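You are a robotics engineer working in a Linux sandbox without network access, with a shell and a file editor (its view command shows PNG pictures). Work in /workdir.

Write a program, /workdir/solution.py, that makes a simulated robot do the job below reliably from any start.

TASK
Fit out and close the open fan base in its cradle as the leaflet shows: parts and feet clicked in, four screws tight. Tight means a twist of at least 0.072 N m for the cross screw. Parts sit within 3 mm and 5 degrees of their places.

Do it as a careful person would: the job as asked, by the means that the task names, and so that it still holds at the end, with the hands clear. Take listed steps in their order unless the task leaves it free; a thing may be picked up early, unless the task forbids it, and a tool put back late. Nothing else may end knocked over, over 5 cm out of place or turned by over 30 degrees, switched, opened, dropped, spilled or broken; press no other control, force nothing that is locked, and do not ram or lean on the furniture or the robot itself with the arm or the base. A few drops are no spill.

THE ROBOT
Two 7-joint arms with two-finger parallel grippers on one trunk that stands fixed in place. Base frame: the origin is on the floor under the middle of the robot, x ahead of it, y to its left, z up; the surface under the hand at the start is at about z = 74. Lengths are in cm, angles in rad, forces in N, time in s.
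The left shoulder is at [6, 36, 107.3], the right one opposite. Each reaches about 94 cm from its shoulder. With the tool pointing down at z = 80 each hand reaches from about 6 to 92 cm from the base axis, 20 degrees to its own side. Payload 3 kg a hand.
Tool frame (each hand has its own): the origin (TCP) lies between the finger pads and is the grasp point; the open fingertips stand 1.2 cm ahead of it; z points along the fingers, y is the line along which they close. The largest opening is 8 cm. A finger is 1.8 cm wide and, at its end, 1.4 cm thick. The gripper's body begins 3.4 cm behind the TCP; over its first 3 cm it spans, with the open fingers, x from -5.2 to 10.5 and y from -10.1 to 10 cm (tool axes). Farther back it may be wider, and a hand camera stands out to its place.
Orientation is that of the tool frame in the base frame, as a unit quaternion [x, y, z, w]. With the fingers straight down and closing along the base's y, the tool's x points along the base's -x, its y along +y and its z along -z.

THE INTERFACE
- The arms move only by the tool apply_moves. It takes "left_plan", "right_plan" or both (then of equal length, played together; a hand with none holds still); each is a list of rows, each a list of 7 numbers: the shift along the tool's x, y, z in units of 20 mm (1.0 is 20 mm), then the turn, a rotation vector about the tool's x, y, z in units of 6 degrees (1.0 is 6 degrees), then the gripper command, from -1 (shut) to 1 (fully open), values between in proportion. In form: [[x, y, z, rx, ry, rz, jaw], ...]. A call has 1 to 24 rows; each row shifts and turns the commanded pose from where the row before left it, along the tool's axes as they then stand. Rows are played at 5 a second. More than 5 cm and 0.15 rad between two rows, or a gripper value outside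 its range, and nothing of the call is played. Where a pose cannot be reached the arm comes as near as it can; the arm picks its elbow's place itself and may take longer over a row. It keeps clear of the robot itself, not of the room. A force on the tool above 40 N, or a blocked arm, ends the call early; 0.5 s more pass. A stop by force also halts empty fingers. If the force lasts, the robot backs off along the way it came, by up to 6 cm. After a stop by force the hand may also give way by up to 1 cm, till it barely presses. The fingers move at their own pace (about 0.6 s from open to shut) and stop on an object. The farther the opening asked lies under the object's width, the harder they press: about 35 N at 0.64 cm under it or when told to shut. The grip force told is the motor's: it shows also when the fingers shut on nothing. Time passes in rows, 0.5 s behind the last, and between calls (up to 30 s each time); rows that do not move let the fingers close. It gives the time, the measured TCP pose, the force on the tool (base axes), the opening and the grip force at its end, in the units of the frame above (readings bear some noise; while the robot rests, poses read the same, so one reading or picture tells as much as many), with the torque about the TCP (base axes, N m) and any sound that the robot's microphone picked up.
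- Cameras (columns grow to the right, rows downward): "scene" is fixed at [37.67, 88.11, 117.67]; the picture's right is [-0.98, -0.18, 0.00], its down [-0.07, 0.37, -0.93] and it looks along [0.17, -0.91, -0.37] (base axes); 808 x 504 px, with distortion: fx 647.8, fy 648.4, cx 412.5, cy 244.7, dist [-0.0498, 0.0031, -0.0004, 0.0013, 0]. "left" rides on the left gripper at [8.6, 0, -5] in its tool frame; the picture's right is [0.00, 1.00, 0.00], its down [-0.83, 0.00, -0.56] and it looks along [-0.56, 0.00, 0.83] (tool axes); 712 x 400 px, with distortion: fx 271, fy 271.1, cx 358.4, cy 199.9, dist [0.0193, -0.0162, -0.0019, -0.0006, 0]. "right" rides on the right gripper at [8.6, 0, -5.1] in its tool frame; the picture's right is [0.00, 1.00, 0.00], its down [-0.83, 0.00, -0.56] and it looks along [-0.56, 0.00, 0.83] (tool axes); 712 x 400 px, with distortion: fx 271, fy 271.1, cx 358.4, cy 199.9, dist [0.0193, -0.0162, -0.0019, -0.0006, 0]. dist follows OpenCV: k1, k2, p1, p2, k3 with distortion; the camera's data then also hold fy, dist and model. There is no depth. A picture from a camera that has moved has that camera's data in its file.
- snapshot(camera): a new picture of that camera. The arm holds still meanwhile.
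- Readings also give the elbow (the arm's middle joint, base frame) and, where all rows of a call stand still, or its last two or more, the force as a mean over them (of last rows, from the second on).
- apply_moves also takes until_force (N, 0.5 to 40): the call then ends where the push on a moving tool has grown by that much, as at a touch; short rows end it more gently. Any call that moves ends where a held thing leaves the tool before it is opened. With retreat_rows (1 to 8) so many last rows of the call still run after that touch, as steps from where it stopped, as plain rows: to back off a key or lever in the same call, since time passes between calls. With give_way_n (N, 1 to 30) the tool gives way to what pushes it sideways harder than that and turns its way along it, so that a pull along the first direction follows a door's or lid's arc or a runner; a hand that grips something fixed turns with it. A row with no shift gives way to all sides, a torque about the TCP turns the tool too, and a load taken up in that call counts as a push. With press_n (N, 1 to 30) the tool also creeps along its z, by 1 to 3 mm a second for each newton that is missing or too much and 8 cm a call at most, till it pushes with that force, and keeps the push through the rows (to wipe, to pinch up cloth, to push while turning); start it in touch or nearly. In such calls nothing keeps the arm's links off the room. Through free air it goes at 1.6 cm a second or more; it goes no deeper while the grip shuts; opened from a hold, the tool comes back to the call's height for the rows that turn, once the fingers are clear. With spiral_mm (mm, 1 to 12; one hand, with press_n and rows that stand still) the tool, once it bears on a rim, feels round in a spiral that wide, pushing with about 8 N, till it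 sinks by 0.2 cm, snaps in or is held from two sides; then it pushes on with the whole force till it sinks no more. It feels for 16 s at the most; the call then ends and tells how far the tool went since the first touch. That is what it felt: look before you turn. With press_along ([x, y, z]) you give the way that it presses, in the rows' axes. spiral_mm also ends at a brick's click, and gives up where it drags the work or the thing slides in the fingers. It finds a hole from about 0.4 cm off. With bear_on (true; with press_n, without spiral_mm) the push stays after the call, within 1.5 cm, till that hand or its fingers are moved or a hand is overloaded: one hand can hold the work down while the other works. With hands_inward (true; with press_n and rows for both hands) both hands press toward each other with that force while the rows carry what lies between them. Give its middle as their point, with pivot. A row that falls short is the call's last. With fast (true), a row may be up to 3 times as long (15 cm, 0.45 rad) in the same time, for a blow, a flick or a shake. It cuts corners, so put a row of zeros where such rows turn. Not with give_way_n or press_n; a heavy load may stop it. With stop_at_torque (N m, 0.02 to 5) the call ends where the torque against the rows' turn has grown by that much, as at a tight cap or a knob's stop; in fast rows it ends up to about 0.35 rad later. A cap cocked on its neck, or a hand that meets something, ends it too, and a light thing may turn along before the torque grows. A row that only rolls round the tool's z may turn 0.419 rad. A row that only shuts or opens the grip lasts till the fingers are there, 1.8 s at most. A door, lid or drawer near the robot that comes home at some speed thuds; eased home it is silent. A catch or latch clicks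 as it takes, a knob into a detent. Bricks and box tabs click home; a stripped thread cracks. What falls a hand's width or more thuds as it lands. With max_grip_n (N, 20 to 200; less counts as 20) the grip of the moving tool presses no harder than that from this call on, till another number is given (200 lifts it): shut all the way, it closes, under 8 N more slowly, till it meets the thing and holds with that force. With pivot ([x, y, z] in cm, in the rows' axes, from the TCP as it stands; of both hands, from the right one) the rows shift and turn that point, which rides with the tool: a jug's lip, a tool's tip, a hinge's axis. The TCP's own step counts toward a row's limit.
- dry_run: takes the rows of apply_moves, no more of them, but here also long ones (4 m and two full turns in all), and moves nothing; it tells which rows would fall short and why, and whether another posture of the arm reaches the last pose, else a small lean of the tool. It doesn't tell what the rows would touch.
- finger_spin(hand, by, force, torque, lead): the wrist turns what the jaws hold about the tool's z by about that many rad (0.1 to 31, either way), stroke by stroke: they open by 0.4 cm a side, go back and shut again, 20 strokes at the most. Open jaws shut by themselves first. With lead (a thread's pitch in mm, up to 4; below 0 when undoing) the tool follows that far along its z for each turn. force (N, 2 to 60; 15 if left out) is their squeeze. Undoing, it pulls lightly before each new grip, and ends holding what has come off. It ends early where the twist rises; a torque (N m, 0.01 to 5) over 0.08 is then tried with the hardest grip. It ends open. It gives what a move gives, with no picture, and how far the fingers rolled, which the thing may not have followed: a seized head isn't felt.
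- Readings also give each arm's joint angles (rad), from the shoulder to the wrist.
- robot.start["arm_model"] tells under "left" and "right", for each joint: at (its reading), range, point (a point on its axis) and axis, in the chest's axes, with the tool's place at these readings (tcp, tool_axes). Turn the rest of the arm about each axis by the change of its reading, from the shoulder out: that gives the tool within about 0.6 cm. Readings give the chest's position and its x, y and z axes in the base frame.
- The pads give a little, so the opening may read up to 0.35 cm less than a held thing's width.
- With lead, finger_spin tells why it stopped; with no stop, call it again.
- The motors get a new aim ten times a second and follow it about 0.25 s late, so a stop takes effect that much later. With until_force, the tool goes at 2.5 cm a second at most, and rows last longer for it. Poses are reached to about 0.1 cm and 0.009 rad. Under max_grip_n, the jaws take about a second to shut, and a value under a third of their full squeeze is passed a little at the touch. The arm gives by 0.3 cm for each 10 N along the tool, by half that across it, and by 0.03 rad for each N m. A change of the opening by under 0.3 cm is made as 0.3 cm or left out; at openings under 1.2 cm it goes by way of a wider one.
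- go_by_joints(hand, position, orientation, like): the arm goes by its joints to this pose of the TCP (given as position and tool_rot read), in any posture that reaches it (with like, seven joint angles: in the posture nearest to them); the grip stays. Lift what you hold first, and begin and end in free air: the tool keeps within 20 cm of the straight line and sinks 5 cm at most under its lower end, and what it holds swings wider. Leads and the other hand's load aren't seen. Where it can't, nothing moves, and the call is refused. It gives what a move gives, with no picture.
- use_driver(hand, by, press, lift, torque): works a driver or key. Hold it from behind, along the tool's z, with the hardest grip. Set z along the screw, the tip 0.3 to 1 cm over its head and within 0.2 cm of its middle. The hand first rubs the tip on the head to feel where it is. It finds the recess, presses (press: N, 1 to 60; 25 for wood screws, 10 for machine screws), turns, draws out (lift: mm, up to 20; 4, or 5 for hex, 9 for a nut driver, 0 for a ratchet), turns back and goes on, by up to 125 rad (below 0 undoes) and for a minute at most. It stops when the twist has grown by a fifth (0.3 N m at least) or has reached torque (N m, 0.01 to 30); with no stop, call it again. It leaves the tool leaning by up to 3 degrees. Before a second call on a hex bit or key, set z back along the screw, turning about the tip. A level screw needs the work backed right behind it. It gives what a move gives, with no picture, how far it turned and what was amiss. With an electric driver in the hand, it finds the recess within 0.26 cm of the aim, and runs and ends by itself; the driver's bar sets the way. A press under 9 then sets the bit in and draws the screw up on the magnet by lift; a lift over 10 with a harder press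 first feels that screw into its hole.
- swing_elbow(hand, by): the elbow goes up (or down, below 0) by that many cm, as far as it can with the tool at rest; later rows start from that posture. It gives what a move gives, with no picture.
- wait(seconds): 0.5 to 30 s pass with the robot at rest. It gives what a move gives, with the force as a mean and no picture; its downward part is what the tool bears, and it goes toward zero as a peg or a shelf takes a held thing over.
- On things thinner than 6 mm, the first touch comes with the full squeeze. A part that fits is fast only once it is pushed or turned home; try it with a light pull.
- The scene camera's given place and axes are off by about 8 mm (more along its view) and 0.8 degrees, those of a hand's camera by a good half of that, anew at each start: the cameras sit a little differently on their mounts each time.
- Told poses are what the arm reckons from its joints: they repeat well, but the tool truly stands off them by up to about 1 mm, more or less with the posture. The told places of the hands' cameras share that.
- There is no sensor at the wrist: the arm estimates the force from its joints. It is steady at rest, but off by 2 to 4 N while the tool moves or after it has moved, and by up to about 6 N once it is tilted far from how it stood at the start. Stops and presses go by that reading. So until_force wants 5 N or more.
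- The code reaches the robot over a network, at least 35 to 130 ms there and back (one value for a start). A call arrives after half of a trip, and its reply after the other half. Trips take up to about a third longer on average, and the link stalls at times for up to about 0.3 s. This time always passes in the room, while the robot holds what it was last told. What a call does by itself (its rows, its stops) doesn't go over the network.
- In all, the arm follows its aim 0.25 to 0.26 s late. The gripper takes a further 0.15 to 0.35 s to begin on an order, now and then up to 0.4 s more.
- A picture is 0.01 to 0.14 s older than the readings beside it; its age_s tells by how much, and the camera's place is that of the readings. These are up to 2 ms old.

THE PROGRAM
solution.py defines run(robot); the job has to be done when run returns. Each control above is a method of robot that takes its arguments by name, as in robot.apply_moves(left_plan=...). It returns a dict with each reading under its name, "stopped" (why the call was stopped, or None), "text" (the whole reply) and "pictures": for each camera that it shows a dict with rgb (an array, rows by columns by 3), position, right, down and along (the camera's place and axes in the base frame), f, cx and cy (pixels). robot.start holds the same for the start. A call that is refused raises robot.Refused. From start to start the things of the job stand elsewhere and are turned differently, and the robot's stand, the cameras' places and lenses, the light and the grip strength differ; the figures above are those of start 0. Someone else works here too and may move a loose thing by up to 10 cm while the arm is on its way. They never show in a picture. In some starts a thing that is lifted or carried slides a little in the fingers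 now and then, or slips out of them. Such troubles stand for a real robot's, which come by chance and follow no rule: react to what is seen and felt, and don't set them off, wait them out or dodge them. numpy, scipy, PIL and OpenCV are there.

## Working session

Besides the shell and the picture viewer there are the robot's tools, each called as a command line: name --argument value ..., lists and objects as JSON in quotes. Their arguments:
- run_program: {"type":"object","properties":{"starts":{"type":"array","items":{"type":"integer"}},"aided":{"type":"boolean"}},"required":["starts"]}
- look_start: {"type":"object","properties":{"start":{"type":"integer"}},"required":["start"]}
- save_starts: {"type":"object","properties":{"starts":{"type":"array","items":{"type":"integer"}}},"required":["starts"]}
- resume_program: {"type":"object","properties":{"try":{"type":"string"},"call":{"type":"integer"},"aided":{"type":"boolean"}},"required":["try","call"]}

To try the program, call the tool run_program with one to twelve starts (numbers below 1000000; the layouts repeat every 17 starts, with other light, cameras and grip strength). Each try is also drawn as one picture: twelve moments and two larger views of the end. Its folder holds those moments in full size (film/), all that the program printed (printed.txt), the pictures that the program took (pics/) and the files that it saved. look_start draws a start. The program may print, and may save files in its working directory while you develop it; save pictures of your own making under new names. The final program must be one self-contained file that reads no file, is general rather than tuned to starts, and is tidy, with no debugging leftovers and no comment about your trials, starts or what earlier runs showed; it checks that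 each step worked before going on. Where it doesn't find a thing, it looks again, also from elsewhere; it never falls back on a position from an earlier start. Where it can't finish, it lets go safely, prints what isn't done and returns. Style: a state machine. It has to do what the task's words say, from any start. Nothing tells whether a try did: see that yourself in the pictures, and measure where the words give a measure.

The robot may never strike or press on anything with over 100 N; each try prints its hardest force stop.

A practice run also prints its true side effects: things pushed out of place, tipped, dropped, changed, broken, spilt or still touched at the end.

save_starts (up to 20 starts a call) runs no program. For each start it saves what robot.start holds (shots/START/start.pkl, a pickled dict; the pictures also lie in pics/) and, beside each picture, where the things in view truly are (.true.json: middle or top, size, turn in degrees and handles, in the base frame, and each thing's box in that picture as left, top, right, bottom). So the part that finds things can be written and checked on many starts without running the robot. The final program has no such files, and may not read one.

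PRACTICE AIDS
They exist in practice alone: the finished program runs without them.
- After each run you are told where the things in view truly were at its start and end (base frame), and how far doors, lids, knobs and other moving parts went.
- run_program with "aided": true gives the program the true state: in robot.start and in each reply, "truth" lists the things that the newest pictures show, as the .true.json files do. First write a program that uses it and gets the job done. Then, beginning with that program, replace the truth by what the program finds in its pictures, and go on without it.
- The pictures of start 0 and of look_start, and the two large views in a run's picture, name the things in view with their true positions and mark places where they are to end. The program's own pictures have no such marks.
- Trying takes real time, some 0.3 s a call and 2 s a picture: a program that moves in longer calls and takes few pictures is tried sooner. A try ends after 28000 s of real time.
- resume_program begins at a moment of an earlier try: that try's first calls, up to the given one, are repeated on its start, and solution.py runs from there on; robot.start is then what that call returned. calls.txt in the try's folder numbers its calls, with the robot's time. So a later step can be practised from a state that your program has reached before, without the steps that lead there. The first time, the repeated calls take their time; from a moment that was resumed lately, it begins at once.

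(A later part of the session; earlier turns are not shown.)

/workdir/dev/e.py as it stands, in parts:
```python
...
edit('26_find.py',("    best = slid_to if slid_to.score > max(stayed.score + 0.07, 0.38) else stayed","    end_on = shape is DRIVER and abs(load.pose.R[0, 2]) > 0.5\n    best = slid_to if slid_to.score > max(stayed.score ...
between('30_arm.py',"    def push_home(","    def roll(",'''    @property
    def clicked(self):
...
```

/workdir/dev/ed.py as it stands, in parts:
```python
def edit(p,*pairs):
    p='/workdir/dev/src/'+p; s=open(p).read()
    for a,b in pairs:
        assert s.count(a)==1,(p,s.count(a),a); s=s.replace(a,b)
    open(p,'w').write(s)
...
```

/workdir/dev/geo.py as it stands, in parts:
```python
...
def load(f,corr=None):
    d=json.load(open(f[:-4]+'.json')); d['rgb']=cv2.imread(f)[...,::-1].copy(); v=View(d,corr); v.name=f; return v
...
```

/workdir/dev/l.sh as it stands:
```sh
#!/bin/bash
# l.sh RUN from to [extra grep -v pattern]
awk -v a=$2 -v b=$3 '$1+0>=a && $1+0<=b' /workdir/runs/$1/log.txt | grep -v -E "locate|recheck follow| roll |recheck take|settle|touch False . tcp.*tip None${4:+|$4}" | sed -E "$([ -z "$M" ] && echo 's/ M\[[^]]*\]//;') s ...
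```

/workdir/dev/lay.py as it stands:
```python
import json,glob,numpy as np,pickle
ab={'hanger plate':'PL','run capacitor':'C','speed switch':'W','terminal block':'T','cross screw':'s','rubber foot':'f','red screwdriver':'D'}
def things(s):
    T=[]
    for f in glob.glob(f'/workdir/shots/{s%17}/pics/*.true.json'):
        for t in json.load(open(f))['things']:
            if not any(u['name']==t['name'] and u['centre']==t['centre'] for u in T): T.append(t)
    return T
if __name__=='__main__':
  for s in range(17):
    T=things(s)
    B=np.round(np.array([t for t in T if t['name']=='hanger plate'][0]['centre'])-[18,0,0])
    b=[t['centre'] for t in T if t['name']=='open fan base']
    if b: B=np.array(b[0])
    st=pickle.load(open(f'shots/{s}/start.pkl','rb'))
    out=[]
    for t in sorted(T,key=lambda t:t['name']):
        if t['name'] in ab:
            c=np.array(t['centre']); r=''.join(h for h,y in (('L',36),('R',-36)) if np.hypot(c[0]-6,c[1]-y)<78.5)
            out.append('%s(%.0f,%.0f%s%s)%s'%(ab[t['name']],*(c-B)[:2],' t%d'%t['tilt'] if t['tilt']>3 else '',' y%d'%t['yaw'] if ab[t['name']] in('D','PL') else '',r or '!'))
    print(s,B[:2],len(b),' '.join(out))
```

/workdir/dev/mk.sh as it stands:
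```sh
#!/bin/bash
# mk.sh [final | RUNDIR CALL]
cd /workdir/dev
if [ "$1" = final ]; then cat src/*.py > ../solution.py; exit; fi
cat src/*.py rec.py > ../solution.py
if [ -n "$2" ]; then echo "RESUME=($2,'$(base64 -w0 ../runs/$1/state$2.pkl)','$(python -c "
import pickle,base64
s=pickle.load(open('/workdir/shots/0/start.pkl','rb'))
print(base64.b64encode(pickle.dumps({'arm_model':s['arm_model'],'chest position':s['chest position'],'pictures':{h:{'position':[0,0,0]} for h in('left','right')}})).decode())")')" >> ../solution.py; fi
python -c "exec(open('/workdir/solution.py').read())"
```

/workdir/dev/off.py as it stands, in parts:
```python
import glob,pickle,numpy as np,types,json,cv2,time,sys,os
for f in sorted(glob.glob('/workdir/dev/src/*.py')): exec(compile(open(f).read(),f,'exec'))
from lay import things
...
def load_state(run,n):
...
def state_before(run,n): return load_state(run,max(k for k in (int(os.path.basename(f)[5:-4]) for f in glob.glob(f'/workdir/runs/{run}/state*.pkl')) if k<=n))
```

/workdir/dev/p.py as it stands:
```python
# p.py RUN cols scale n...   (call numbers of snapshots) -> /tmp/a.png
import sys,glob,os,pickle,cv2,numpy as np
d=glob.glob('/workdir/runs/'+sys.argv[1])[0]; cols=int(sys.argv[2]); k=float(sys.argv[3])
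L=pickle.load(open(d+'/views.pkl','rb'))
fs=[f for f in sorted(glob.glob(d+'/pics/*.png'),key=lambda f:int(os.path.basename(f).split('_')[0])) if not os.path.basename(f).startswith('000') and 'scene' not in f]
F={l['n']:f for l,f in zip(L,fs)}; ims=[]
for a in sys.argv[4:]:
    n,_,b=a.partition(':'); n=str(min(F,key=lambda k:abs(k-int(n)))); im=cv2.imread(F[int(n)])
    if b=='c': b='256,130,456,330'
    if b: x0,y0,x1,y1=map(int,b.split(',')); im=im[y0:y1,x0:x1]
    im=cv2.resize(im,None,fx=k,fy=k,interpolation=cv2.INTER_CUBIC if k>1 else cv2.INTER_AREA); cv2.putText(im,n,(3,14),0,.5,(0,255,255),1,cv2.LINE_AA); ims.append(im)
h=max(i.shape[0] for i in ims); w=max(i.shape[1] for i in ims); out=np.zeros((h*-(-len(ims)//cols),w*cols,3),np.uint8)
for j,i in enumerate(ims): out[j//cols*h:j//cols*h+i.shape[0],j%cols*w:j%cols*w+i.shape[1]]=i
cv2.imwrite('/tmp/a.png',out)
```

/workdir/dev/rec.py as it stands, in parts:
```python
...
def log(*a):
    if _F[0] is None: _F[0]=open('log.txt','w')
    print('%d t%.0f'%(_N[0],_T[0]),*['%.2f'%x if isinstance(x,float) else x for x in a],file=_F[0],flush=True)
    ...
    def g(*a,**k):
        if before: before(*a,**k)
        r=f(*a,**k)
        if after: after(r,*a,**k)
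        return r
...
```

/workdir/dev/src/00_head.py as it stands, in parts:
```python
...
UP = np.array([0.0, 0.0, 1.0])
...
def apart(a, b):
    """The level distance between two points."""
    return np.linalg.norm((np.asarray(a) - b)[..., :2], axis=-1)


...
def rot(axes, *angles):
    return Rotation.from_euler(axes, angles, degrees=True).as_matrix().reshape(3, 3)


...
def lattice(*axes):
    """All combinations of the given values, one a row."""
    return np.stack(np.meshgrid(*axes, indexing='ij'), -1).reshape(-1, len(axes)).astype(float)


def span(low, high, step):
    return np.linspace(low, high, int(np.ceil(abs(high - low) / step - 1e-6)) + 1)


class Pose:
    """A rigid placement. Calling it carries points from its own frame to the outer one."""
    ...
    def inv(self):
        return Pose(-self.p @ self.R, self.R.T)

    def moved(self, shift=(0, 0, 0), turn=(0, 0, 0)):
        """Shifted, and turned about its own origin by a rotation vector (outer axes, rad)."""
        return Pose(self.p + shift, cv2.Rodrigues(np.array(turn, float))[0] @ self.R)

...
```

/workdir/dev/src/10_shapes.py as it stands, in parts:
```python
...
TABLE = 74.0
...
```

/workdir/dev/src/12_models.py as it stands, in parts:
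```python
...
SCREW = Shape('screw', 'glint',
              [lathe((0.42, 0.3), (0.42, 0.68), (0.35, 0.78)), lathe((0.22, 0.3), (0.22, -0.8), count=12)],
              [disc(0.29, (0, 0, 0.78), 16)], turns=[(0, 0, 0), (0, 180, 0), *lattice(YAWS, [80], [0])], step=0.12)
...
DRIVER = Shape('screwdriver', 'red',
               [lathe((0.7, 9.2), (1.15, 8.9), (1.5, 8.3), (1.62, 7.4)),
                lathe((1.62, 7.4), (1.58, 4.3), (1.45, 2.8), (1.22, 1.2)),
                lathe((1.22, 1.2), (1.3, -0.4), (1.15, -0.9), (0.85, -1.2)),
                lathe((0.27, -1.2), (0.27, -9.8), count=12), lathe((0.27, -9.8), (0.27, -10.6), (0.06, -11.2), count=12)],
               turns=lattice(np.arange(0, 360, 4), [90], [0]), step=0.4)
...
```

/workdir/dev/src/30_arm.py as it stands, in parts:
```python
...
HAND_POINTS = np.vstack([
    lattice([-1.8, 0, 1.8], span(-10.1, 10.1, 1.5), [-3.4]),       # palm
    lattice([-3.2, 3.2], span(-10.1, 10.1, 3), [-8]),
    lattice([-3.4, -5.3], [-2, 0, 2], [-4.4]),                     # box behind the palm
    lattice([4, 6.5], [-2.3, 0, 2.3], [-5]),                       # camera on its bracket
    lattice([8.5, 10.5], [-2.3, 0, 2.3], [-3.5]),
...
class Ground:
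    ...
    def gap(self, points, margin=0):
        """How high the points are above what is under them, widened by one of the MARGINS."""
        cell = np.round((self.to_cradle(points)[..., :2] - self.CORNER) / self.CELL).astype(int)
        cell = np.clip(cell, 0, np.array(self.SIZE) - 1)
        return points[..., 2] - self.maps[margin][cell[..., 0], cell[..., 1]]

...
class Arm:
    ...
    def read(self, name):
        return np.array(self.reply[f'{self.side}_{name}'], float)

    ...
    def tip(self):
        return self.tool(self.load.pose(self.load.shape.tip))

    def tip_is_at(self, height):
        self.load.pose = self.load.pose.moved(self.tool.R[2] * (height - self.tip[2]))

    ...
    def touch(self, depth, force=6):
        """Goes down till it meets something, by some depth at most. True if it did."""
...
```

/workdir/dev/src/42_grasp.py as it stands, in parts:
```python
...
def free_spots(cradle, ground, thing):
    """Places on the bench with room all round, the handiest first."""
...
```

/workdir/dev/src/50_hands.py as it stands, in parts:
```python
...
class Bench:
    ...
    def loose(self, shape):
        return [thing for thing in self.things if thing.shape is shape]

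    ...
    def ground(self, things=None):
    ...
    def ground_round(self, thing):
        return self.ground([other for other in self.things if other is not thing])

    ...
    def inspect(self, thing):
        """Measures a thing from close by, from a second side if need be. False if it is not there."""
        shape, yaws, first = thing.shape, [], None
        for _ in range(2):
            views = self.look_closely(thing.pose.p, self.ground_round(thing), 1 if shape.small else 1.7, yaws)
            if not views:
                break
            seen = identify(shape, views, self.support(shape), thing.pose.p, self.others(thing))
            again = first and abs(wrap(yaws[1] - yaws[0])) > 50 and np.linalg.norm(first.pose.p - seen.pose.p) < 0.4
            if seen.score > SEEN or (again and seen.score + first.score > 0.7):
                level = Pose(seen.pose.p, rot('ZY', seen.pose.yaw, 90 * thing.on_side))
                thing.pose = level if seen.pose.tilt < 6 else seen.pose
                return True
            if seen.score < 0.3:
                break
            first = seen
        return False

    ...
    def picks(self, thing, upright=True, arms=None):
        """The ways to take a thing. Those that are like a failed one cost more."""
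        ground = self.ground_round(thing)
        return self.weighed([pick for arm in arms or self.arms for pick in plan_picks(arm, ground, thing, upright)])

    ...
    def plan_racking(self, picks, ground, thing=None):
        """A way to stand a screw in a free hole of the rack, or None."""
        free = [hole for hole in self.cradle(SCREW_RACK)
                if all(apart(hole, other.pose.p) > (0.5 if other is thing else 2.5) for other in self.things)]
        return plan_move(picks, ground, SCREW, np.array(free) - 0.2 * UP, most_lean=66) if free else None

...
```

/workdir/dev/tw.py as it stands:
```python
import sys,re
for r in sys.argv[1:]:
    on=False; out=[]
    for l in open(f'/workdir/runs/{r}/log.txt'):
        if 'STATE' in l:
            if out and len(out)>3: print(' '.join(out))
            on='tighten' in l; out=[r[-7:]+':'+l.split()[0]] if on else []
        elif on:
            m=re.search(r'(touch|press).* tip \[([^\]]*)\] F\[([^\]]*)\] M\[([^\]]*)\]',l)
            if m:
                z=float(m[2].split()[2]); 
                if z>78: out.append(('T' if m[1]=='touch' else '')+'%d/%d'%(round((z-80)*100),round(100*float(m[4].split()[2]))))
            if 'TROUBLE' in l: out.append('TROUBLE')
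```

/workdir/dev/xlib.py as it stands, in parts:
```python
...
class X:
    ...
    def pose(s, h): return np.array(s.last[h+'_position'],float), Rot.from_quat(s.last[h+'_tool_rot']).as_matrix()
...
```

View /tmp/a.png

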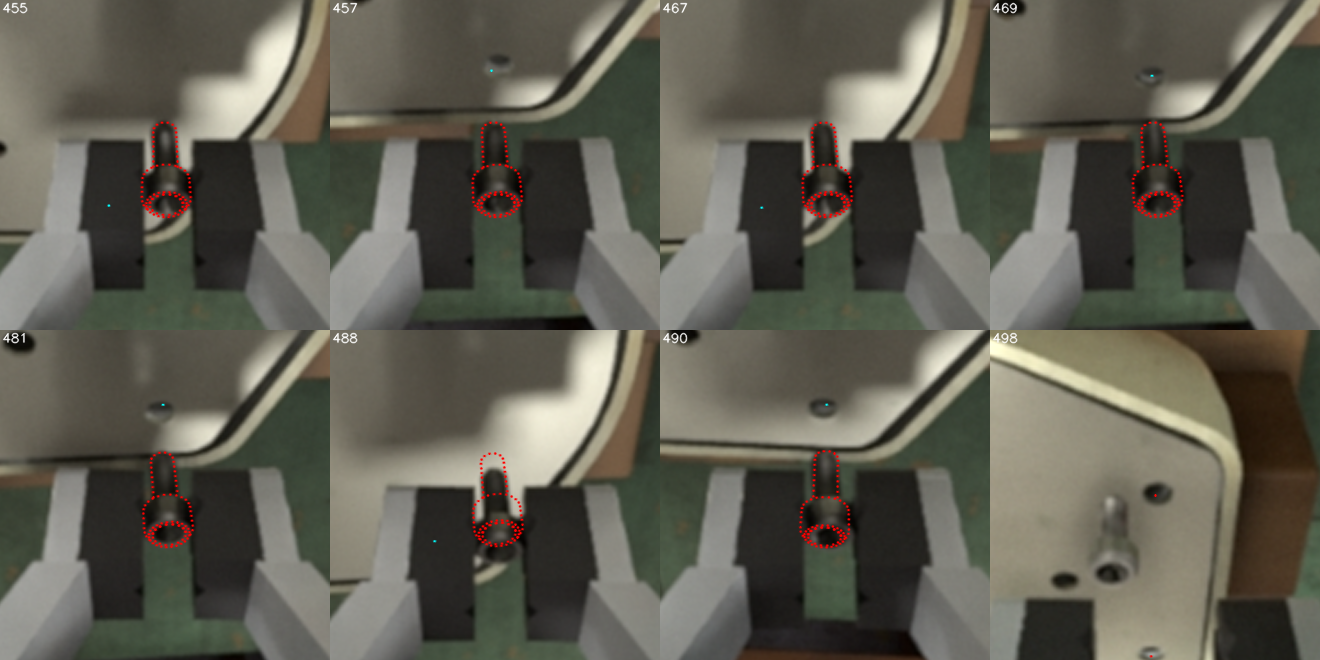

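```bash
cd /workdir; python - <<'E'
import glob,re,collections,numpy as np
P=[];Rm=[];Pr=[]
for f in sorted(glob.glob('/workdir/runs/03[1-48]_start*/log.txt')):
    run=f.split('/')[-2]
    for b in open(f).read().split('STATE '):
        L=[l for l in b.splitlines() if 'recheck' not in l and 'settle' not in l]
        if b.startswith(('set_screw','fit_foot','put_back')):
            for l,m in zip(L,L[1:]):
                if 'touch True' in l and ' load ' in m:
                    z=float(re.findall(r'tip \[(.*?)\]',l)[0].split()[2]); F=re.findall(r'F\[(.*?)\]',l)[0].split()[2]
                    d=z-(79.75 if z>78 else 75.92); P.append(d)
                    if abs(d)>.2: print(run,l.split()[0],b[:8],'%.2f'%d,'Fz',F,re.sub(r'\s+',' ',m.split('load')[1]))
        if b.startswith('run_down'):
            T=[(l.split()[0],'True' in l,float(re.findall(r'tcp \[(.*?)\]',l)[0].split()[2])) for l in L if ' touch ' in l]
            if T: Rm.append(T[0][2])
            if len(T)>1: Pr.append(T[-1][2]-T[0][2]-.31)
            if len(T)!=2: print('   run_down',run,T)
print(len(P),np.percentile(P,[1,10,50,90,99]).round(2)); print(len(Rm),np.sort(Rm)[[0,1,2,3,10,-10,-4,-3,-2,-1]]); print(np.sort(Pr).round(2)[[0,1,2,3,4,10,-10,-4,-3,-2,-1]])
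E
grep -E "^(62[4-9]|63[0-5]) " runs/038_start68/log.txt | cut -c1-150
```

```text
031_start39 733 fit_foot 0.40 Fz 2.5  0.68 [0.04 0. 1.38] z[3. 0.] -> [0.03 0.07 1.37] z[-3.7 -5.4] 
032_start66 934 fit_foot 0.22 Fz 0.7  0.73 [ 0.39 -0. 1.33] z[-9. 0.] -> [0.33 0.01 1.33] z[-9. -0.1] 
034_start65 740 fit_foot -0.30 Fz 2.5  0.66 [-0.01 -0. 0.61] z[3. 0.] -> [ 0.15 -0.04 0.62] z[ 3. -0.1] 
034_start65 770 fit_foot -0.26 Fz 1.9  0.62 [0.5 0. 0.56] z[-6. 0.] -> [0.74 0. 0.54] z[-12.8 5. ] SLID
034_start65 946 fit_foot -0.20 Fz 1.9  0.55 [-0.01 -0. 0.69] z[0. 0.] -> [0.14 0.03 0.68] z[-10.4 -5. ] 
034_start65 1119 fit_foot -0.23 Fz 2.2  0.60 [-0.45 0. 0.74] z[-0. -0.] -> [-0.3 -0.01 0.74] z[0. 0.] 
038_start72 876 fit_foot 0.28 Fz 2.2  0.71 [ 0.01 -0. 1.23] z[-3. -0.] -> [-0.1 -0. 1.25] z[-7.5 0.1] 
038_start74 486 set_scre 0.38 Fz -1.1  0.59 [-0.45 -0.01 1.76] z[3. 3.4] -> [-0.95 -0. 1.78] z[-1.5 -2.3] SLID
334 [-0.2  -0.03  0.01  0.09  0.21]
120 [80.94 80.95 80.95 80.97 81.09 81.18 81.24 81.24 81.29 82.57]
[-0.28 -0.04 -0.04 -0.04 -0.04 -0.03  0.01  0.01  0.02  0.02  0.04]
626 t1017   roll l tcp [56.68 21.11 81.3 ] tip None F[ 0.9 -0.5  0.7] M[-0.21  0.19  0.02] w0.74
630 t1024   ! [] stopped in row 4 (left hand): the force on the tool passed its limit at 40 N (the readings are from after the stop); the commanded po
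630 t1024   roll l tcp [56.76 21.05 81.42] tip None F[-0.1  0.2  3.3] M[-0.15  0.13 -0.01] w0.00
635 t1031   touch True l tcp [56.72 21.08 81.44] tip None F[ 0.5 -0.7  1.6] M[-0.14  0.05  0.03] w0.00
```

```bash
cd /workdir; grep -n "tip_is_at" -B4 dev/src/50_hands.py; grep -E "^(51[4-9]|52[0-9]|53[0-2]) " runs/038_start72/log.txt | grep -v recheck | sed -E 's/stopped in row.*measured one//' | cut -c1-190; sed -n '517,523p' runs/038_start72/calls.txt | cut -c1-260; cd dev; python - <<'E'
import pickle,numpy as np
for l in pickle.load(open('/workdir/runs/038_start72/views.pkl','rb')):
    if l['n'] in (516,518,525,527): print(l['n'],{k[6:]:v for k,v in l['reply'].items() if k.startswith('right')})
E
python p.py 038_start72 2 0.9 516 518 525 527
```

```text
228-        cost = clutter + ramp(self.ground().room(places, angles, arm.width, 1), 0.5, -0.5)
229-        self.travel(arm, places[cost.argmin()] + UP, angles)
230-        if not arm.touch(1.8, force=5):
231-            raise Trouble(f'the {arm.load.shape.name} sits too deep in the fingers')
232:        arm.tip_is_at(mouth.p[2])
514 t855   touch True r tcp [ 67.06 -18.19  77.55] tip [ 66.52 -17.27  75.92] F[ 2.3 -1.1  1.5] M[-0.23  0.05  0.28] w0.80
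516 t855   load 0.65 [-0.32 -0.    1.32] z[66.  0.] -> [-0.34  0.02  1.27] z[66.   0.1] 
518 t857   spot 518 hole None
519 t858   ! [] 
520 t859 TROUBLE the right arm stopped:  ['r tcp [ 66.41 -19.99  78.11] tip [ 65.91 -19.09  76.48] F[ 3.1 -2.2  1.7] M[-0.31  0.14  0.33] w0.80']
521 t859 STATE put_back cpu 70
521 t859  plan plan_racking r cost 23.8 lean -66 spin 90 pick [ 60.38 -14.58  75.47] [90. 13. -0.] open 2.0 hold [-0.38  0.    1.26] -> [ 65.4 -18.3  75.7] [-60. -66.   0.] tilt 0
523 t863   touch True r tcp [ 67.42 -19.34  77.58] tip [ 66.92 -18.44  75.95] F[ 1.4 -3.   2.2] M[-0.22  0.08  0.22] w0.80
525 t864   load 0.68 [-0.37  0.02  1.29] z[66.   0.1] -> [-0.37  0.02  1.29] z[66.   0.1] 
527 t865   spot 527 hole None
531 t868   settle [ 65.98 -19.16  77.96] err [0.08 0.05 0.03] [-60.  -66.    0.1]
532 t870   touch True r tcp [ 66.02 -19.17  77.24] tip [ 65.52 -18.27  75.58] F[ 3.5 -4.5  1.7] M[-0.09  0.19  0.31] w0.80
532 t870  offer [ 65.4  -18.31  75.92] sunk 0.34
517 856.8 s apply_moves
518 856.8 s snapshot
519 857.9 s apply_moves
520 858.6 s apply_moves
521 859.4 s apply_moves
522 860.6 s apply_moves
523 863.0 s apply_moves
516 {'position': [67.02, -18.18, 78.12], 'tool_rot': [0.423, 0.725, 0.271, -0.471], 'force': [2.3, -0.9, 0.5], 'moment': [-0.03, 0.09, 0.27], 'width': 0.8, 'gripper_force': 33.2, 'joint angles': [0.185, 1.101, -0.246, 1.279, 1.114, 1.688, 0.607], 'elbow': [37.6, -32.08, 114.41], "joints allow a turn about the tool's z of": [1.396, -4.363]}
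518 {'position': [66.36, -19.82, 78.44], 'tool_rot': [0.424, 0.731, 0.27, -0.461], 'force': [2.5, -0.4, 7.6], 'moment': [-0.6, -0.1, 0.44], 'width': 0.8, 'gripper_force': 32.5, 'joint angles': [0.175, 1.061, -0.25, 1.339, 1.087, 1.67, 0.574], 'elbow': [37.29, -32.48, 115.81], "joints allow a turn about the tool's z of": [1.396, -4.363]}
525 {'position': [67.39, -19.32, 78.11], 'tool_rot': [0.419, 0.727, 0.273, -0.471], 'force': [1.2, -2.6, 1.3], 'moment': [-0.18, 0.1, 0.16], 'width': 0.8, 'gripper_force': 32.8, 'joint angles': [0.143, 1.112, -0.213, 1.253, 1.08, 1.693, 0.606], 'elbow': [37.79, -33.2, 114.1], "joints allow a turn about the tool's z of": [1.396, -4.363]}
527 {'position': [66.36, -19.99, 78.1], 'tool_rot': [0.419, 0.728, 0.272, -0.47], 'force': [2.5, -2.2, 2.5], 'moment': [-0.23, -0.02, 0.25], 'width': 0.8, 'gripper_force': 33.3, 'joint angles': [0.14, 1.079, -0.211, 1.316, 1.065, 1.679, 0.578], 'elbow': [37.59, -33.31, 115.11], "joints allow a turn about the tool's z of": [1.396, -4.363]}
```

View /tmp/a.png

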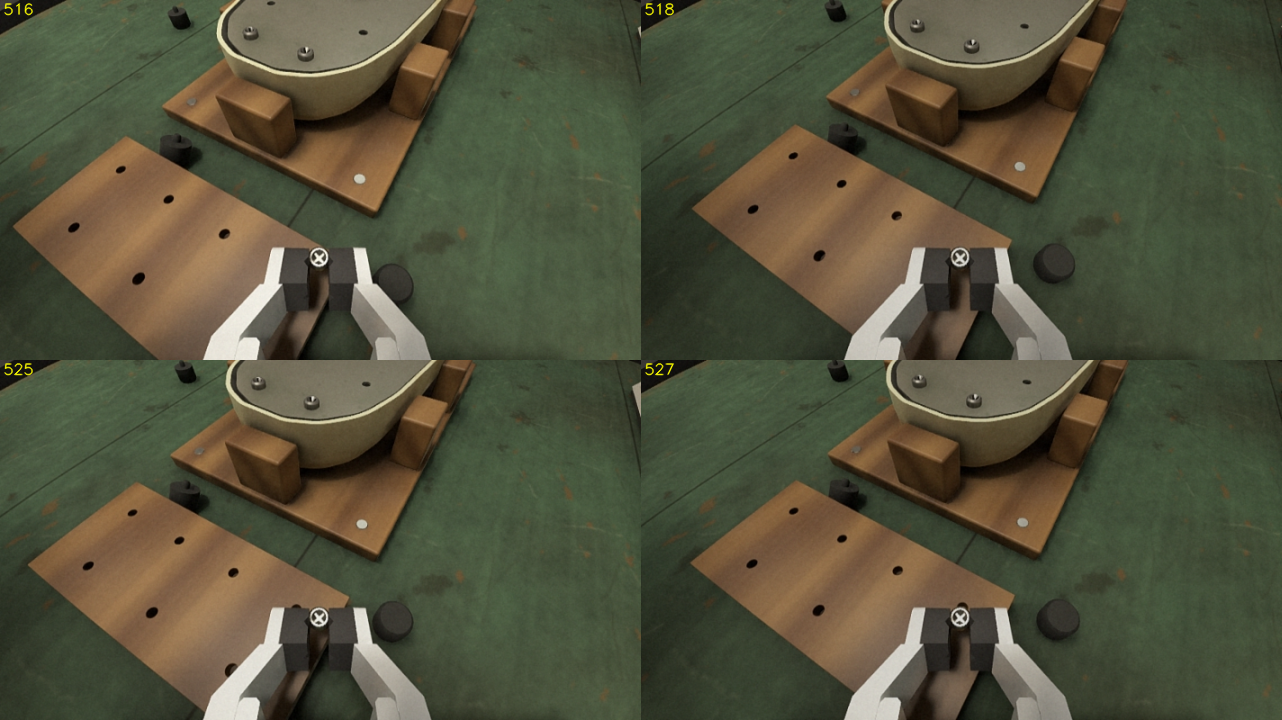

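```bash
cd /workdir; grep -E "screwdriver" runs/038_start72/log.txt | grep -E "found|inspect" | cut -c1-150; cd dev; ulimit -v 3000000; timeout 200 python - <<'E'
from off import *
J=load_state('038_start72',495); g=J.ground()
D=J.loose(DRIVER)[0]; print('driver',D.pose.p,D.pose([[0,0,9.2],[0,0,0],[0,0,-11]]))
for l in pickle.load(open('/workdir/runs/038_start72/views.pkl','rb')):
    if l['n'] in (516,518,525,527):
        T=Pose(l['reply']['right_position'],Rotation.from_quat(l['reply']['right_tool_rot']).as_matrix())
        P=T(HAND_POINTS)
        for m in (0,1,2):
            k=g.gap(P,m).argmin(); print(l['n'],m,'%.2f'%g.gap(P,m).min(),HAND_POINTS[k],P[k])
        Q=T.inv()(D.pose(lattice([0],[0],span(-1,9,2)))); print(Q.round(1).tolist())
print([ (t['name'] if isinstance(t,dict) else t) for t in things(4) if 'driver' in str(t)])
E
```

```text
33 t53  found screwdriver 1 [(0.69, [72.8, -29.7, 75.3])]
632 t1030  inspect screwdriver True [ 72.32 -30.51  75.32] r[-99.7  -0.3  86.5] tilt 87
761 t1217  inspect screwdriver True [ 73.09 -30.38  75.31] r[-101.5    0.1   86.3] tilt 86
driver [ 72.83 -29.65  75.29] [[ 63.79 -28.02  75.84]
 [ 72.83 -29.65  75.29]
 [ 83.63 -31.61  74.63]]
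516 0 1.07 [-5.3  2.  -4.4] [ 71.81 -22.57  75.07]
516 1 1.07 [-5.3  2.  -4.4] [ 71.81 -22.57  75.07]
516 2 0.91 [-3.4 -2.  -4.4] [ 67.95 -23.87  76.83]
[[-8.2, 0.1, -11.1], [-7.5, -1.4, -10.0], [-6.9, -2.9, -8.9], [-6.3, -4.4, -7.7], [-5.7, -6.0, -6.6], [-5.0, -7.5, -5.5]]
518 0 1.53 [-5.3 -2.  -4.4] [ 67.72 -26.23  75.53]
518 1 1.53 [-5.3 -2.  -4.4] [ 67.72 -26.23  75.53]
518 2 -1.82 [-5.3 -2.  -4.4] [ 67.72 -26.23  75.53]
[[-8.2, 1.5, -9.8], [-7.6, -0.0, -8.7], [-6.9, -1.5, -7.6], [-6.2, -3.1, -6.5], [-5.6, -4.6, -5.4], [-4.9, -6.1, -4.3]]
525 0 1.06 [-5.3 -2.  -4.4] [ 68.75 -25.67  75.06]
525 1 1.06 [-5.3 -2.  -4.4] [ 68.75 -25.67  75.06]
525 2 1.06 [-5.3 -2.  -4.4] [ 68.75 -25.67  75.06]
[[-7.6, 0.3, -10.1], [-7.0, -1.2, -8.9], [-6.4, -2.7, -7.8], [-5.7, -4.3, -6.7], [-5.1, -5.8, -5.6], [-4.5, -7.3, -4.4]]
527 0 1.07 [-5.3 -2.  -4.4] [ 67.74 -26.34  75.07]
527 1 1.07 [-5.3 -2.  -4.4] [ 67.74 -26.34  75.07]
527 2 -2.28 [-5.3 -2.  -4.4] [ 67.74 -26.34  75.07]
[[-7.6, 1.5, -10.0], [-7.0, -0.0, -8.9], [-6.4, -1.5, -7.7], [-5.7, -3.1, -6.6], [-5.1, -4.6, -5.5], [-4.4, -6.1, -4.4]]
['red screwdriver']
```

```bash
cd /workdir; python - <<'E'
import sys; sys.path.insert(0,'/workdir/dev'); from ed import *
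edit('30_arm.py',("""    lattice([-3.4, -5.3], [-2, 0, 2], [-4.4]),                     # box behind the palm
""","""    lattice([-3.4, -5.3], [-2, 0, 2], [-4.4, -6.2, -8, -9.8]),     # box behind the palm
"""))
edit('50_hands.py',("""        arm.tip_is_at(mouth.p[2])
""","""        if arm.tip[2] > mouth.p[2] + 0.2:
            arm.touch(0.9)                     # an early stop may be no more than noise in the force
        arm.tip_is_at(mouth.p[2])
"""))
E
cd dev; ulimit -v 3000000; timeout 500 python - <<'E'
from off import *
import re
for f in sorted(glob.glob('/workdir/runs/03[1-8]_start*/log.txt')):
    run=f.split('/')[-2]; L=open(f).read().splitlines()
    for i,l in enumerate(L):
        if 'plan plan_racking' in l and 'None' not in l and 'fill_hole None' in L[i-1]:
            n=int(l.split()[0]); J=state_before(run,n-1)
            ins=[x for x in L[:i] if 'inspect screw' in x][-1]; p,r=[np.array(x.split(),float) for x in re.findall(r'\[(.*?)\]',ins)]
            t=min(J.loose(SCREW),key=lambda t:apart(t.pose.p,p)); t.pose=Pose(p,rot('ZYX',*r))
            m=J.plan_racking(J.picks(t),J.ground_round(t),t)
            print(run,n,l.split('plan_racking')[1][:24],l.split('->')[1],'| now',m and ('%s %.1f lean %d'%(m.pick.arm.side,m.cost,m.pick.lean),m.spot.round(1),m.angles.round()))
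E
```

```text
031_start38 566  r cost 20.3 lean -63 sp  [ 53.5 -18.3  75.7] [-90. -63.   0.] tilt 0 | now ('right 21.1 lean -63', array([ 53.5, -18.3,  75.7]), array([-90., -63.,   0.]))
032_start54 739  r cost 16.3 lean 30 spi  [ 61.5 -18.4  75.7] [180.  30.   0.] tilt 0 | now ('right 16.9 lean 30', array([ 61.5, -18.4,  75.7]), array([180.,  30.,   0.]))
033_start55 532  r cost 22.9 lean -66 sp  [ 53.5 -18.4  75.7] [-105.  -66.    0.] tilt 0 | now ('right 23.6 lean -66', array([ 53.5, -18.4,  75.7]), array([-105.,  -66.,    0.]))
034_start61 499  l cost 20.6 lean -66 sp  [ 53.6 -18.4  75.7] [-150.  -66.    0.] tilt 0 | now ('left 21.6 lean -66', array([ 53.6, -18.4,  75.7]), array([-150.,  -66.,    0.]))
035_start14 488  r cost 22.7 lean -66 sp  [ 53.5 -18.2  75.7] [-105.  -66.    0.] tilt 0 | now None
035_start14 564  l cost 18.8 lean -66 sp  [ 53.5 -18.4  75.7] [-165.  -66.    0.] tilt 0 | now ('left 18.8 lean -66', array([ 53.5, -18.4,  75.7]), array([-165.,  -66.,    0.]))
035_start14 627  l cost 15.3 lean -66 sp  [ 53.5 -18.2  75.7] [-165.  -66.    0.] tilt 0 | now ('left 15.3 lean -66', array([ 53.5, -18.2,  75.7]), array([-165.,  -66.,    0.]))
035_start6 678  l cost 19.7 lean 30 spi  [ 57.6 -28.3  75.7] [-0. 30.  0.] tilt 0 | now ('left 19.7 lean 30', array([ 57.6, -28.3,  75.7]), array([-0., 30.,  0.]))
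035_start8 868  r cost 18.4 lean 33 spi  [ 66.5 -23.3  75.7] [180.  33.   0.] tilt 0 | now ('right 18.0 lean 33', array([ 66.5, -23.3,  75.7]), array([180.,  33.,   0.]))
035_start8 984  l cost 20.2 lean -66 sp  [ 58.5 -23.3  75.7] [-165.  -66.    0.] tilt 0 | now ('left 20.2 lean -66', array([ 58.5, -23.3,  75.7]), array([-165.,  -66.,    0.]))
038_start72 501  r cost 23.8 lean -66 sp  [ 65.4 -18.3  75.7] [-60. -66.   0.] tilt 0 | now ('right 23.5 lean -66', array([ 53.4, -18.3,  75.7]), array([-105.,  -66.,    0.]))
038_start74 717  l cost 19.2 lean -66 sp  [ 57.5 -28.3  75.7] [-180.  -66.    0.] tilt 0 | now ('left 19.2 lean -66', array([ 57.5, -28.3,  75.7]), array([-180.,  -66.,    0.]))
```

```bash
cd /workdir/dev; cat > t69.py <<'E'
from off import *
seen=set()
for f in sorted(glob.glob('/workdir/runs/03[2348]_start*/log.txt'))[::-1]:
    run=f.split('/')[-2]; s=int(run.split('start')[1])%17
    if s in seen: continue
    seen.add(s)
    if s%2!=int(sys.argv[1]): continue
    n=[int(l.split()[0]) for l in open(f) if 'STATE set_screw' in l][0]; J=load_state(run,n)
    t=J.loose(SCREW)[0]; g=J.ground_round(t); spot=free_spots(J.cradle,g,t)[0]; out=''
    for yaw in range(0,360,45):
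        t.pose=Pose(spot+.31*UP,rot('ZX',yaw,80)); m=J.plan_racking(J.picks(t),J.ground_round(t),t); out+=m.pick.arm.side[0] if m else '.'
    print(s,run,spot.round(),out,flush=True)
E
ulimit -v 1900000; (timeout 500 python t69.py 0 > /tmp/o0 2>&1 &  timeout 500 python t69.py 1 > /tmp/o1 2>&1; wait); cat /tmp/o0 /tmp/o1 | sort -n
```

```text
0 038_start68 [ 41. -10.  74.] ........
1 034_start69 [41. -9. 74.] ........
2 038_start70 [43.  0. 74.] ........
3 033_start71 [38.  1. 74.] ........
4 038_start72 [38. -5. 74.] ........
5 038_start73 [38.  0. 74.] ........
6 038_start74 [38. -3. 74.] ........
7 033_start58 [41. 10. 74.] ........
8 034_start59 [43. -4. 74.] ........
9 032_start60 [43. -1. 74.] ........
10 034_start61 [41. -2. 74.] ........
11 032_start62 [43. -1. 74.] ........
12 034_start63 [38. -7. 74.] ........
13 038_start64 [41. -5. 74.] ........
14 034_start65 [41. -8. 74.] ........
15 032_start66 [41. -1. 74.] ........
16 032_start67 [41. -5. 74.] ........
```

```bash
cd /workdir; dev/l.sh 038_start74 850 1015 "recheck|press|elbow" | head -60; python dev/tw.py 038_start74 038_start70 | cut -c1-260
```

```text
853 touch True r tcp [54.33 -24.86 92.12] tip [54.37 -24.81 74.42] F[0.2 -1.5 1.5] w3.29
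859 STATE tighten cpu 147
862 base [862] 3 [59.04 -8.69] -0.0
867 touch True r tcp [56.85 1.43 98.27] tip [56.45 1.26 80.28] F[-0.3 0.5 2.3] w3.15
875 STATE tighten cpu 148
877 base [877] 2 [58.89 -8.69] -1.5
881 touch True r tcp [61.15 -18.2 98.97] tip [60.63 -18.2 80.9] F[0.9 -0.4 1.5] w3.10
916 TROUBLE the screwdriver did not get a screw tight ['r tcp [60.41 -17.89 101.73] tip [60.75 -18.16 83.65] F[1.4 -1.8 -0.4] w3.10']
917 STATE tighten cpu 149
920 base [920] 2 [58.91 -8.7] -1.7
925 touch True r tcp [60.91 -18.23 98.87] tip [60.61 -18.16 80.51] F[0.7 -1.2 1.4] w3.10
937 STATE tighten cpu 151
939 base [939] 3 [58.92 -8.74] -2.0
944 touch True r tcp [62.42 1.27 98.75] tip [61.73 1.13 80.26] F[0.2 0.1 3.] w3.10
956 STATE tighten cpu 152
958 base [958] 3 [58.93 -8.73] -2.1
963 touch True r tcp [57.26 -18.19 98.77] tip [56.61 -18.17 80.3] F[0.5 -0.8 2.4] w3.10
982 STATE return_driver cpu 154
982 swivel (array([54.46, -24.78, 74.]), np.float64(89.99615475276308)) to []
986 touch True r tcp [54.97 -25.26 94.1] tip [54.39 -24.86 75.78] F[1.2 0.5 1.8] w3.10
986 TROUBLE the screwdriver did not meet the bench ['r tcp [54.97 -25.26 94.1] tip [54.39 -24.86 75.78] F[1.2 0.5 1.8] w3.10']
987 STATE return_driver cpu 155
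987 swivel (array([64.46, -24.78, 74.]), np.float64(89.99615475276309)) to [array([54.46, -24.78, 74.])]
992 touch True r tcp [64.55 -25.4 92.77] tip [64.44 -24.72 74.18] F[2.3 -0.5 2.1] w3.10
998 STATE return_driver cpu 158
1002 touch True r tcp [66.81 -38.39 76.48] tip [84.59 -36.05 72.45] F[1.6 -1.8 1.8] w3.13
1010 inspect screwdriver True [74.04 -37.34 75.31] r[-86.7 -0. 86.2] tilt 86
1010 STATE fit_foot cpu 159
start74:859 T28/15 27/10 27/16 28/2 27/23 27/42 26/32 27/6
start74:875 T90/18 91/8 91/10 92/8 91/4 90/6 90/16 91/0 91/2 90/-5 92/5 88/-2 91/-6 92/-9 92/12 92/-1 89/-8 90/3 90/-9 91/5 91/-1 91/-6 92/3 91/3 89/18 89/4 89/15 90/0 89/0 90/2 91/16 91/-8 92/8 92/-7 91/4 TROUBLE
start74:917 T51/8 31/5 34/15 34/14 34/23 34/24 32/24 33/25 32/22 32/29 31/39 31/-2
start74:937 T26/-2 26/-6 24/1 25/-6 26/10 24/8 14/5 15/9 17/22 15/22 14/18 14/11
start74:956 T30/1 29/4 30/2 27/1 27/-4 28/13 28/12 29/18 27/4 28/3 26/8 20/3 20/-3 19/1 17/17 19/22 17/30 17/26 17/-2
start70:623 T35/-8 35/-18 34/-14 34/-8 36/-8 35/-17 25/-9 25/-18 24/-2 25/6 26/13 26/-13
start70:642 T39/-5 39/-10 36/-6 29/-19 29/4 29/-2 30/-3 26/19 31/18 27/-11
start70:659 T41/-15 37/-23 29/-23 30/-8 28/5 31/14 28/13 28/-24
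start70:674 T39/-18 39/-14 39/-11 40/-21 39/-21 38/-9 40/-3 40/-22 40/-12 40/-22 41/-18 40/-18 30/10 30/-3 31/-6 31/2 31/-6 31/3 28/16 29/27 30/-10
```

```bash
cd /workdir/dev; ulimit -v 3000000; timeout 500 python - <<'E'
from off import *
import off
run='038_start74'; f=f'/workdir/runs/{run}/log.txt'
n=[int(l.split()[0]) for l in open(f) if 'STATE set_screw' in l][0]; J=load_state(run,n)
t=J.loose(SCREW)[0]
for z in (.31,.33,.36):
  for spot in ([38,-3,74],[43.5,-20,74]):
    for yaw in (0,90,180,270):
        t.pose=Pose(np.array(spot)+z*UP,rot('ZX',yaw,80)); P=J.picks(t); m=J.plan_racking(P,J.ground_round(t),t)
        print(z,spot,yaw,len(P),sorted({(abs(p.lean)) for p in P})[:3],m and round(m.cost,1))
E
grep -E "inspect screw.*tilt [6-9][0-9]|plan (plan_racking|shift)" ../runs/03[1-8]_start*/log.txt | grep -A1 "inspect screw" | grep -v "^--" | sed -E 's/.*runs.//; s/.log.txt//; s/  */ /g' | cut -c1-130 | tail -50
```

```text
0.31 [38, -3, 74] 0 62 [51, 54, 57] None
0.31 [38, -3, 74] 90 120 [51, 54, 57] None
0.31 [38, -3, 74] 180 62 [51, 54, 57] None
0.31 [38, -3, 74] 270 118 [51, 54, 57] None
0.31 [43.5, -20, 74] 0 56 [51, 54, 57] None
0.31 [43.5, -20, 74] 90 78 [51, 54, 57] None
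0.31 [43.5, -20, 74] 180 34 [96, 99, 102] None
0.31 [43.5, -20, 74] 270 88 [51, 54, 57] None
0.33 [38, -3, 74] 0 66 [45, 48, 51] None
0.33 [38, -3, 74] 90 120 [48, 51, 54] None
0.33 [38, -3, 74] 180 66 [45, 48, 51] None
0.33 [38, -3, 74] 270 126 [45, 48, 51] None
0.33 [43.5, -20, 74] 0 60 [45, 48, 51] 22.2
0.33 [43.5, -20, 74] 90 88 [45, 48, 51] None
0.33 [43.5, -20, 74] 180 34 [96, 99, 102] None
0.33 [43.5, -20, 74] 270 92 [45, 48, 51] None
0.36 [38, -3, 74] 0 82 [30, 33, 36] 20.6
0.36 [38, -3, 74] 90 130 [45, 48, 51] None
0.36 [38, -3, 74] 180 82 [30, 33, 36] 17.1
0.36 [38, -3, 74] 270 146 [30, 33, 36] 16.9
0.36 [43.5, -20, 74] 0 70 [30, 33, 36] 18.3
0.36 [43.5, -20, 74] 90 92 [45, 48, 51] None
0.36 [43.5, -20, 74] 180 40 [96, 99, 102] None
0.36 [43.5, -20, 74] 270 102 [30, 33, 36] 21.2
035_start8:965 t1604 inspect screw True [66.17 15.02 74.35] r[-62.5 0. 79.9] tilt 80
035_start8:965 t1604 plan plan_racking None
035_start8:984 t1637 inspect screw True [42.22 -4.26 74.34] r[-74.1 0. 80.1] tilt 80
035_start8:984 t1637 plan plan_racking l cost 20.2 lean -66 spin 90 pick [41.57 -4.44 75.47] [16. 14. 0.] open 2.0 hold [-0.38 0. 
035_start8:1052 t1746 inspect screwdriver True [ 68.96 -33.66 75.34] r[-59.7 0.1 86.5] tilt 86
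035_start8:1084 t1793 inspect screwdriver True [ 61.83 -25.98 77.22] r[-39.2 -0.3 87.9] tilt 88
035_start8:1090 t1800 inspect screwdriver True [ 61.82 -25.97 77.22] r[-39.2 -0.2 87.7] tilt 88
035_start8:1107 t1831 inspect screwdriver True [ 68.94 -33.7 75.28] r[-60.2 -0.1 86.4] tilt 86
035_start8:1113 t1838 inspect screwdriver True [ 68.95 -33.7 75.29] r[-60.2 -0.4 86.4] tilt 86
035_start8:1157 t1924 inspect screwdriver True [ 69. -33.38 75.3 ] r[-60.2 0.2 86.6] tilt 87
036_start13:228 t356 plan shift l cost 9.9 lean 51 spin 0 pick [46.64 -0.71 75.94] [-138. -36. -1.] open 4.5 hold [ 0.01 -0. 0.7 ]
038_start64:57 t105 inspect screw False [55.71 -4.33 76.06] r[31.3 -0. 80.1] tilt 80
038_start64:69 t122 inspect screw False [51.94 14.02 75.43] r[-0.9 0. 79.9] tilt 80
038_start64:82 t143 inspect screw False [ 52.09 -12. 75.48] r[-161.1 -0. 79.5] tilt 80
038_start64:88 t151 inspect screw False [66.08 13.94 75.47] r[-13. -0. 80.] tilt 80
038_start64:139 t247 inspect screw False [61.1 -1. 76.06] r[-113. 0. 79.9] tilt 80
038_start64:242 t397 plan shift r cost 4.1 lean 0 spin 315 pick [77.88 -5.06 76.2 ] [-46. -0. 0.] open 2.8 hold [0. 0. 0.9] -> [40
038_start64:693 t1182 inspect screwdriver True [ 71.15 -25.33 75.31] r[-63.7 0.3 86.4] tilt 86
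038_start64:835 t1393 inspect screwdriver True [ 71.41 -25.65 75.26] r[-64.5 -0.1 86.4] tilt 86
038_start68:402 t629 plan shift l cost 3.8 lean 6 spin 240 pick [76.12 7.9 76.22] [-121. 6. 0.] open 2.8 hold [0.42 0. 0.95] -> [4
038_start68:874 t1412 inspect screwdriver True [ 56.59 -22.94 75.27] r[-108.4 -0.6 86.5] tilt 87
038_start68:1004 t1626 inspect screwdriver True [ 56.78 -22.79 75.27] r[-109.1 -0.5 86.7] tilt 87
038_start68:1104 t1774 plan shift r cost 11.2 lean -87 spin 90 pick [70.3 -9.68 75.55] [211. 4. -0.] open 2.2 hold [-0.15 0. 0.71]
038_start70:566 t989 inspect screwdriver True [ 72.46 -41.6 75.29] r[-85. -0.1 86.4] tilt 86
038_start70:597 t1036 inspect screwdriver True [ 71.75 -41. 75.46] r[-83.7 -0.1 89.7] tilt 90
038_start70:603 t1044 inspect screwdriver True [ 71.71 -41. 75.19] r[-83.4 2.9 86.6] tilt 87
038_start70:723 t1244 inspect screwdriver True [ 72.93 -40.96 75.29] r[-85.6 0.3 86.6] tilt 87
038_start72:51 t95 inspect screw True [ 60.47 -13.99 74.37] r[-6.3 0. 79.8] tilt 80
038_start72:160 t259 plan plan_racking l cost 7.4 lean -6 spin 225 pick [78.58 3.94 76.23] [-133. -6. 0.] open 2.0 hold [-0.75 0. 
038_start72:501 t824 inspect screw True [ 60.37 -13.92 74.32] r[ 0.3 -0.1 79. ] tilt 79
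038_start72:501 t824 plan plan_racking r cost 23.8 lean -66 spin 90 pick [ 60.38 -14.58 75.47] [90. 13. -0.] open 2.0 hold [-0.38 
038_start72:632 t1030 inspect screwdriver True [ 72.32 -30.51 75.32] r[-99.7 -0.3 86.5] tilt 87
038_start72:761 t1217 inspect screwdriver True [ 73.09 -30.38 75.31] r[-101.5 0.1 86.3] tilt 86
038_start72:827 t1313 plan shift l cost 25.6 lean 129 spin 255 pick [ 54.43 -15.06 76.04] [-93. -13. -9.] open 2.8 hold [-0.58 0. 
038_start73:582 t999 inspect screwdriver True [ 65.53 -41.81 75.3 ] r[-113.4 -0.6 86.7] tilt 87
038_start73:686 t1170 inspect screwdriver True [ 65.92 -41.44 75.35] r[-114. 0.5 86.6] tilt 87
038_start74:137 t218 plan shift r cost 2.3 lean 0 spin 345 pick [ 76.97 -15.36 76.13] [-16. -0. 0.] open 2.8 hold [0. 0. 0.9] -> [
038_start74:621 t1005 inspect screw True [ 70.26 -16.4 74.31] r[92. -0.1 80.5] tilt 81
038_start74:621 t1005 plan plan_racking None
038_start74:651 t1063 inspect screw True [ 44.53 -25.89 74.34] r[-22. -0.1 78.8] tilt 79
038_start74:657 t1068 inspect screw True [ 44.51 -25.88 74.33] r[-22.7 -0.2 78.9] tilt 79
038_start74:657 t1068 plan plan_racking None
038_start74:676 t1101 inspect screw True [40.36 -9.19 74.3 ] r[-78. -0.1 78. ] tilt 78
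038_start74:676 t1101 plan plan_racking None
038_start74:698 t1146 inspect screw True [40.23 -8.91 74.29] r[-90. -0.1 77.2] tilt 77
038_start74:698 t1146 plan plan_racking None
038_start74:717 t1182 inspect screw True [ 40.24 -11.9 74.37] r[-86.7 0.1 79.4] tilt 79
038_start74:717 t1182 plan plan_racking l cost 19.2 lean -66 spin 90 pick [ 39.39 -11.95 75.47] [ 3. 13. 0.] open 2.0 hold [-0.58 
038_start74:839 t1385 inspect screwdriver True [ 73.22 -36.72 75.27] r[-83.7 0.8 86.1] tilt 86
038_start74:1010 t1621 inspect screwdriver True [ 74.04 -37.34 75.31] r[-86.7 -0. 86.2] tilt 86
```

```bash
cd /workdir; python - <<'E'
import sys; sys.path.insert(0,'/workdir/dev'); from ed import *
edit('50_hands.py',("""                thing.pose = level if seen.pose.tilt < 6 else seen.pose
""","""                thing.pose = level if seen.pose.tilt < 6 else seen.pose
                if shape is SCREW:
                    thing.pose = thing.pose.moved(UP * max(0, TABLE - thing.pose(shape.corners)[:, 2].min()))
"""))
E
cd dev; sed -i 's/t.pose=Pose(spot+.31\*UP,rot(.ZX.,yaw,80));/R=rot("ZX",yaw,77+yaw%4); t.pose=Pose(spot-UP*(SCREW.corners@R[2]).min(),R);/' t69.py
ulimit -v 1900000; (timeout 500 python t69.py 0 > /tmp/o0 2>&1 &  timeout 500 python t69.py 1 > /tmp/o1 2>&1; wait); cat /tmp/o0 /tmp/o1 | sort -n
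```

```text
0 038_start68 [ 41. -10.  74.] l.lllrll
1 034_start69 [41. -9. 74.] ......ll
2 038_start70 [43.  0. 74.] rrrrrrrl
3 033_start71 [38.  1. 74.] lrrrrrrl
4 038_start72 [38. -5. 74.] lr.rrrll
5 038_start73 [38.  0. 74.] rrrrrrrl
6 038_start74 [38. -3. 74.] rr.rrrrl
7 033_start58 [41. 10. 74.] ....rrrl
8 034_start59 [43. -4. 74.] rr..rrll
9 032_start60 [43. -1. 74.] rrrr.rr.
10 034_start61 [41. -2. 74.] .l..lrll
11 032_start62 [43. -1. 74.] rrrrrrll
12 034_start63 [38. -7. 74.] rrrlrrll
13 038_start64 [41. -5. 74.] rl...rll
14 034_start65 [41. -8. 74.] l.r..rll
15 032_start66 [41. -1. 74.] l...rrll
16 032_start67 [41. -5. 74.] ll...rll
```

```bash
cd /workdir; dev/mk.sh final; python dev/lint.py; dev/mk.sh; echo "MODE='drop'; LATE=True; SEED=1; CHANCE={'capacitor':.6,'switch':.6,'terminal block':.6,'plate':.3,'screw':0,'screwdriver':0}" >> solution.py
```

```text
2082 lines; long: []
```

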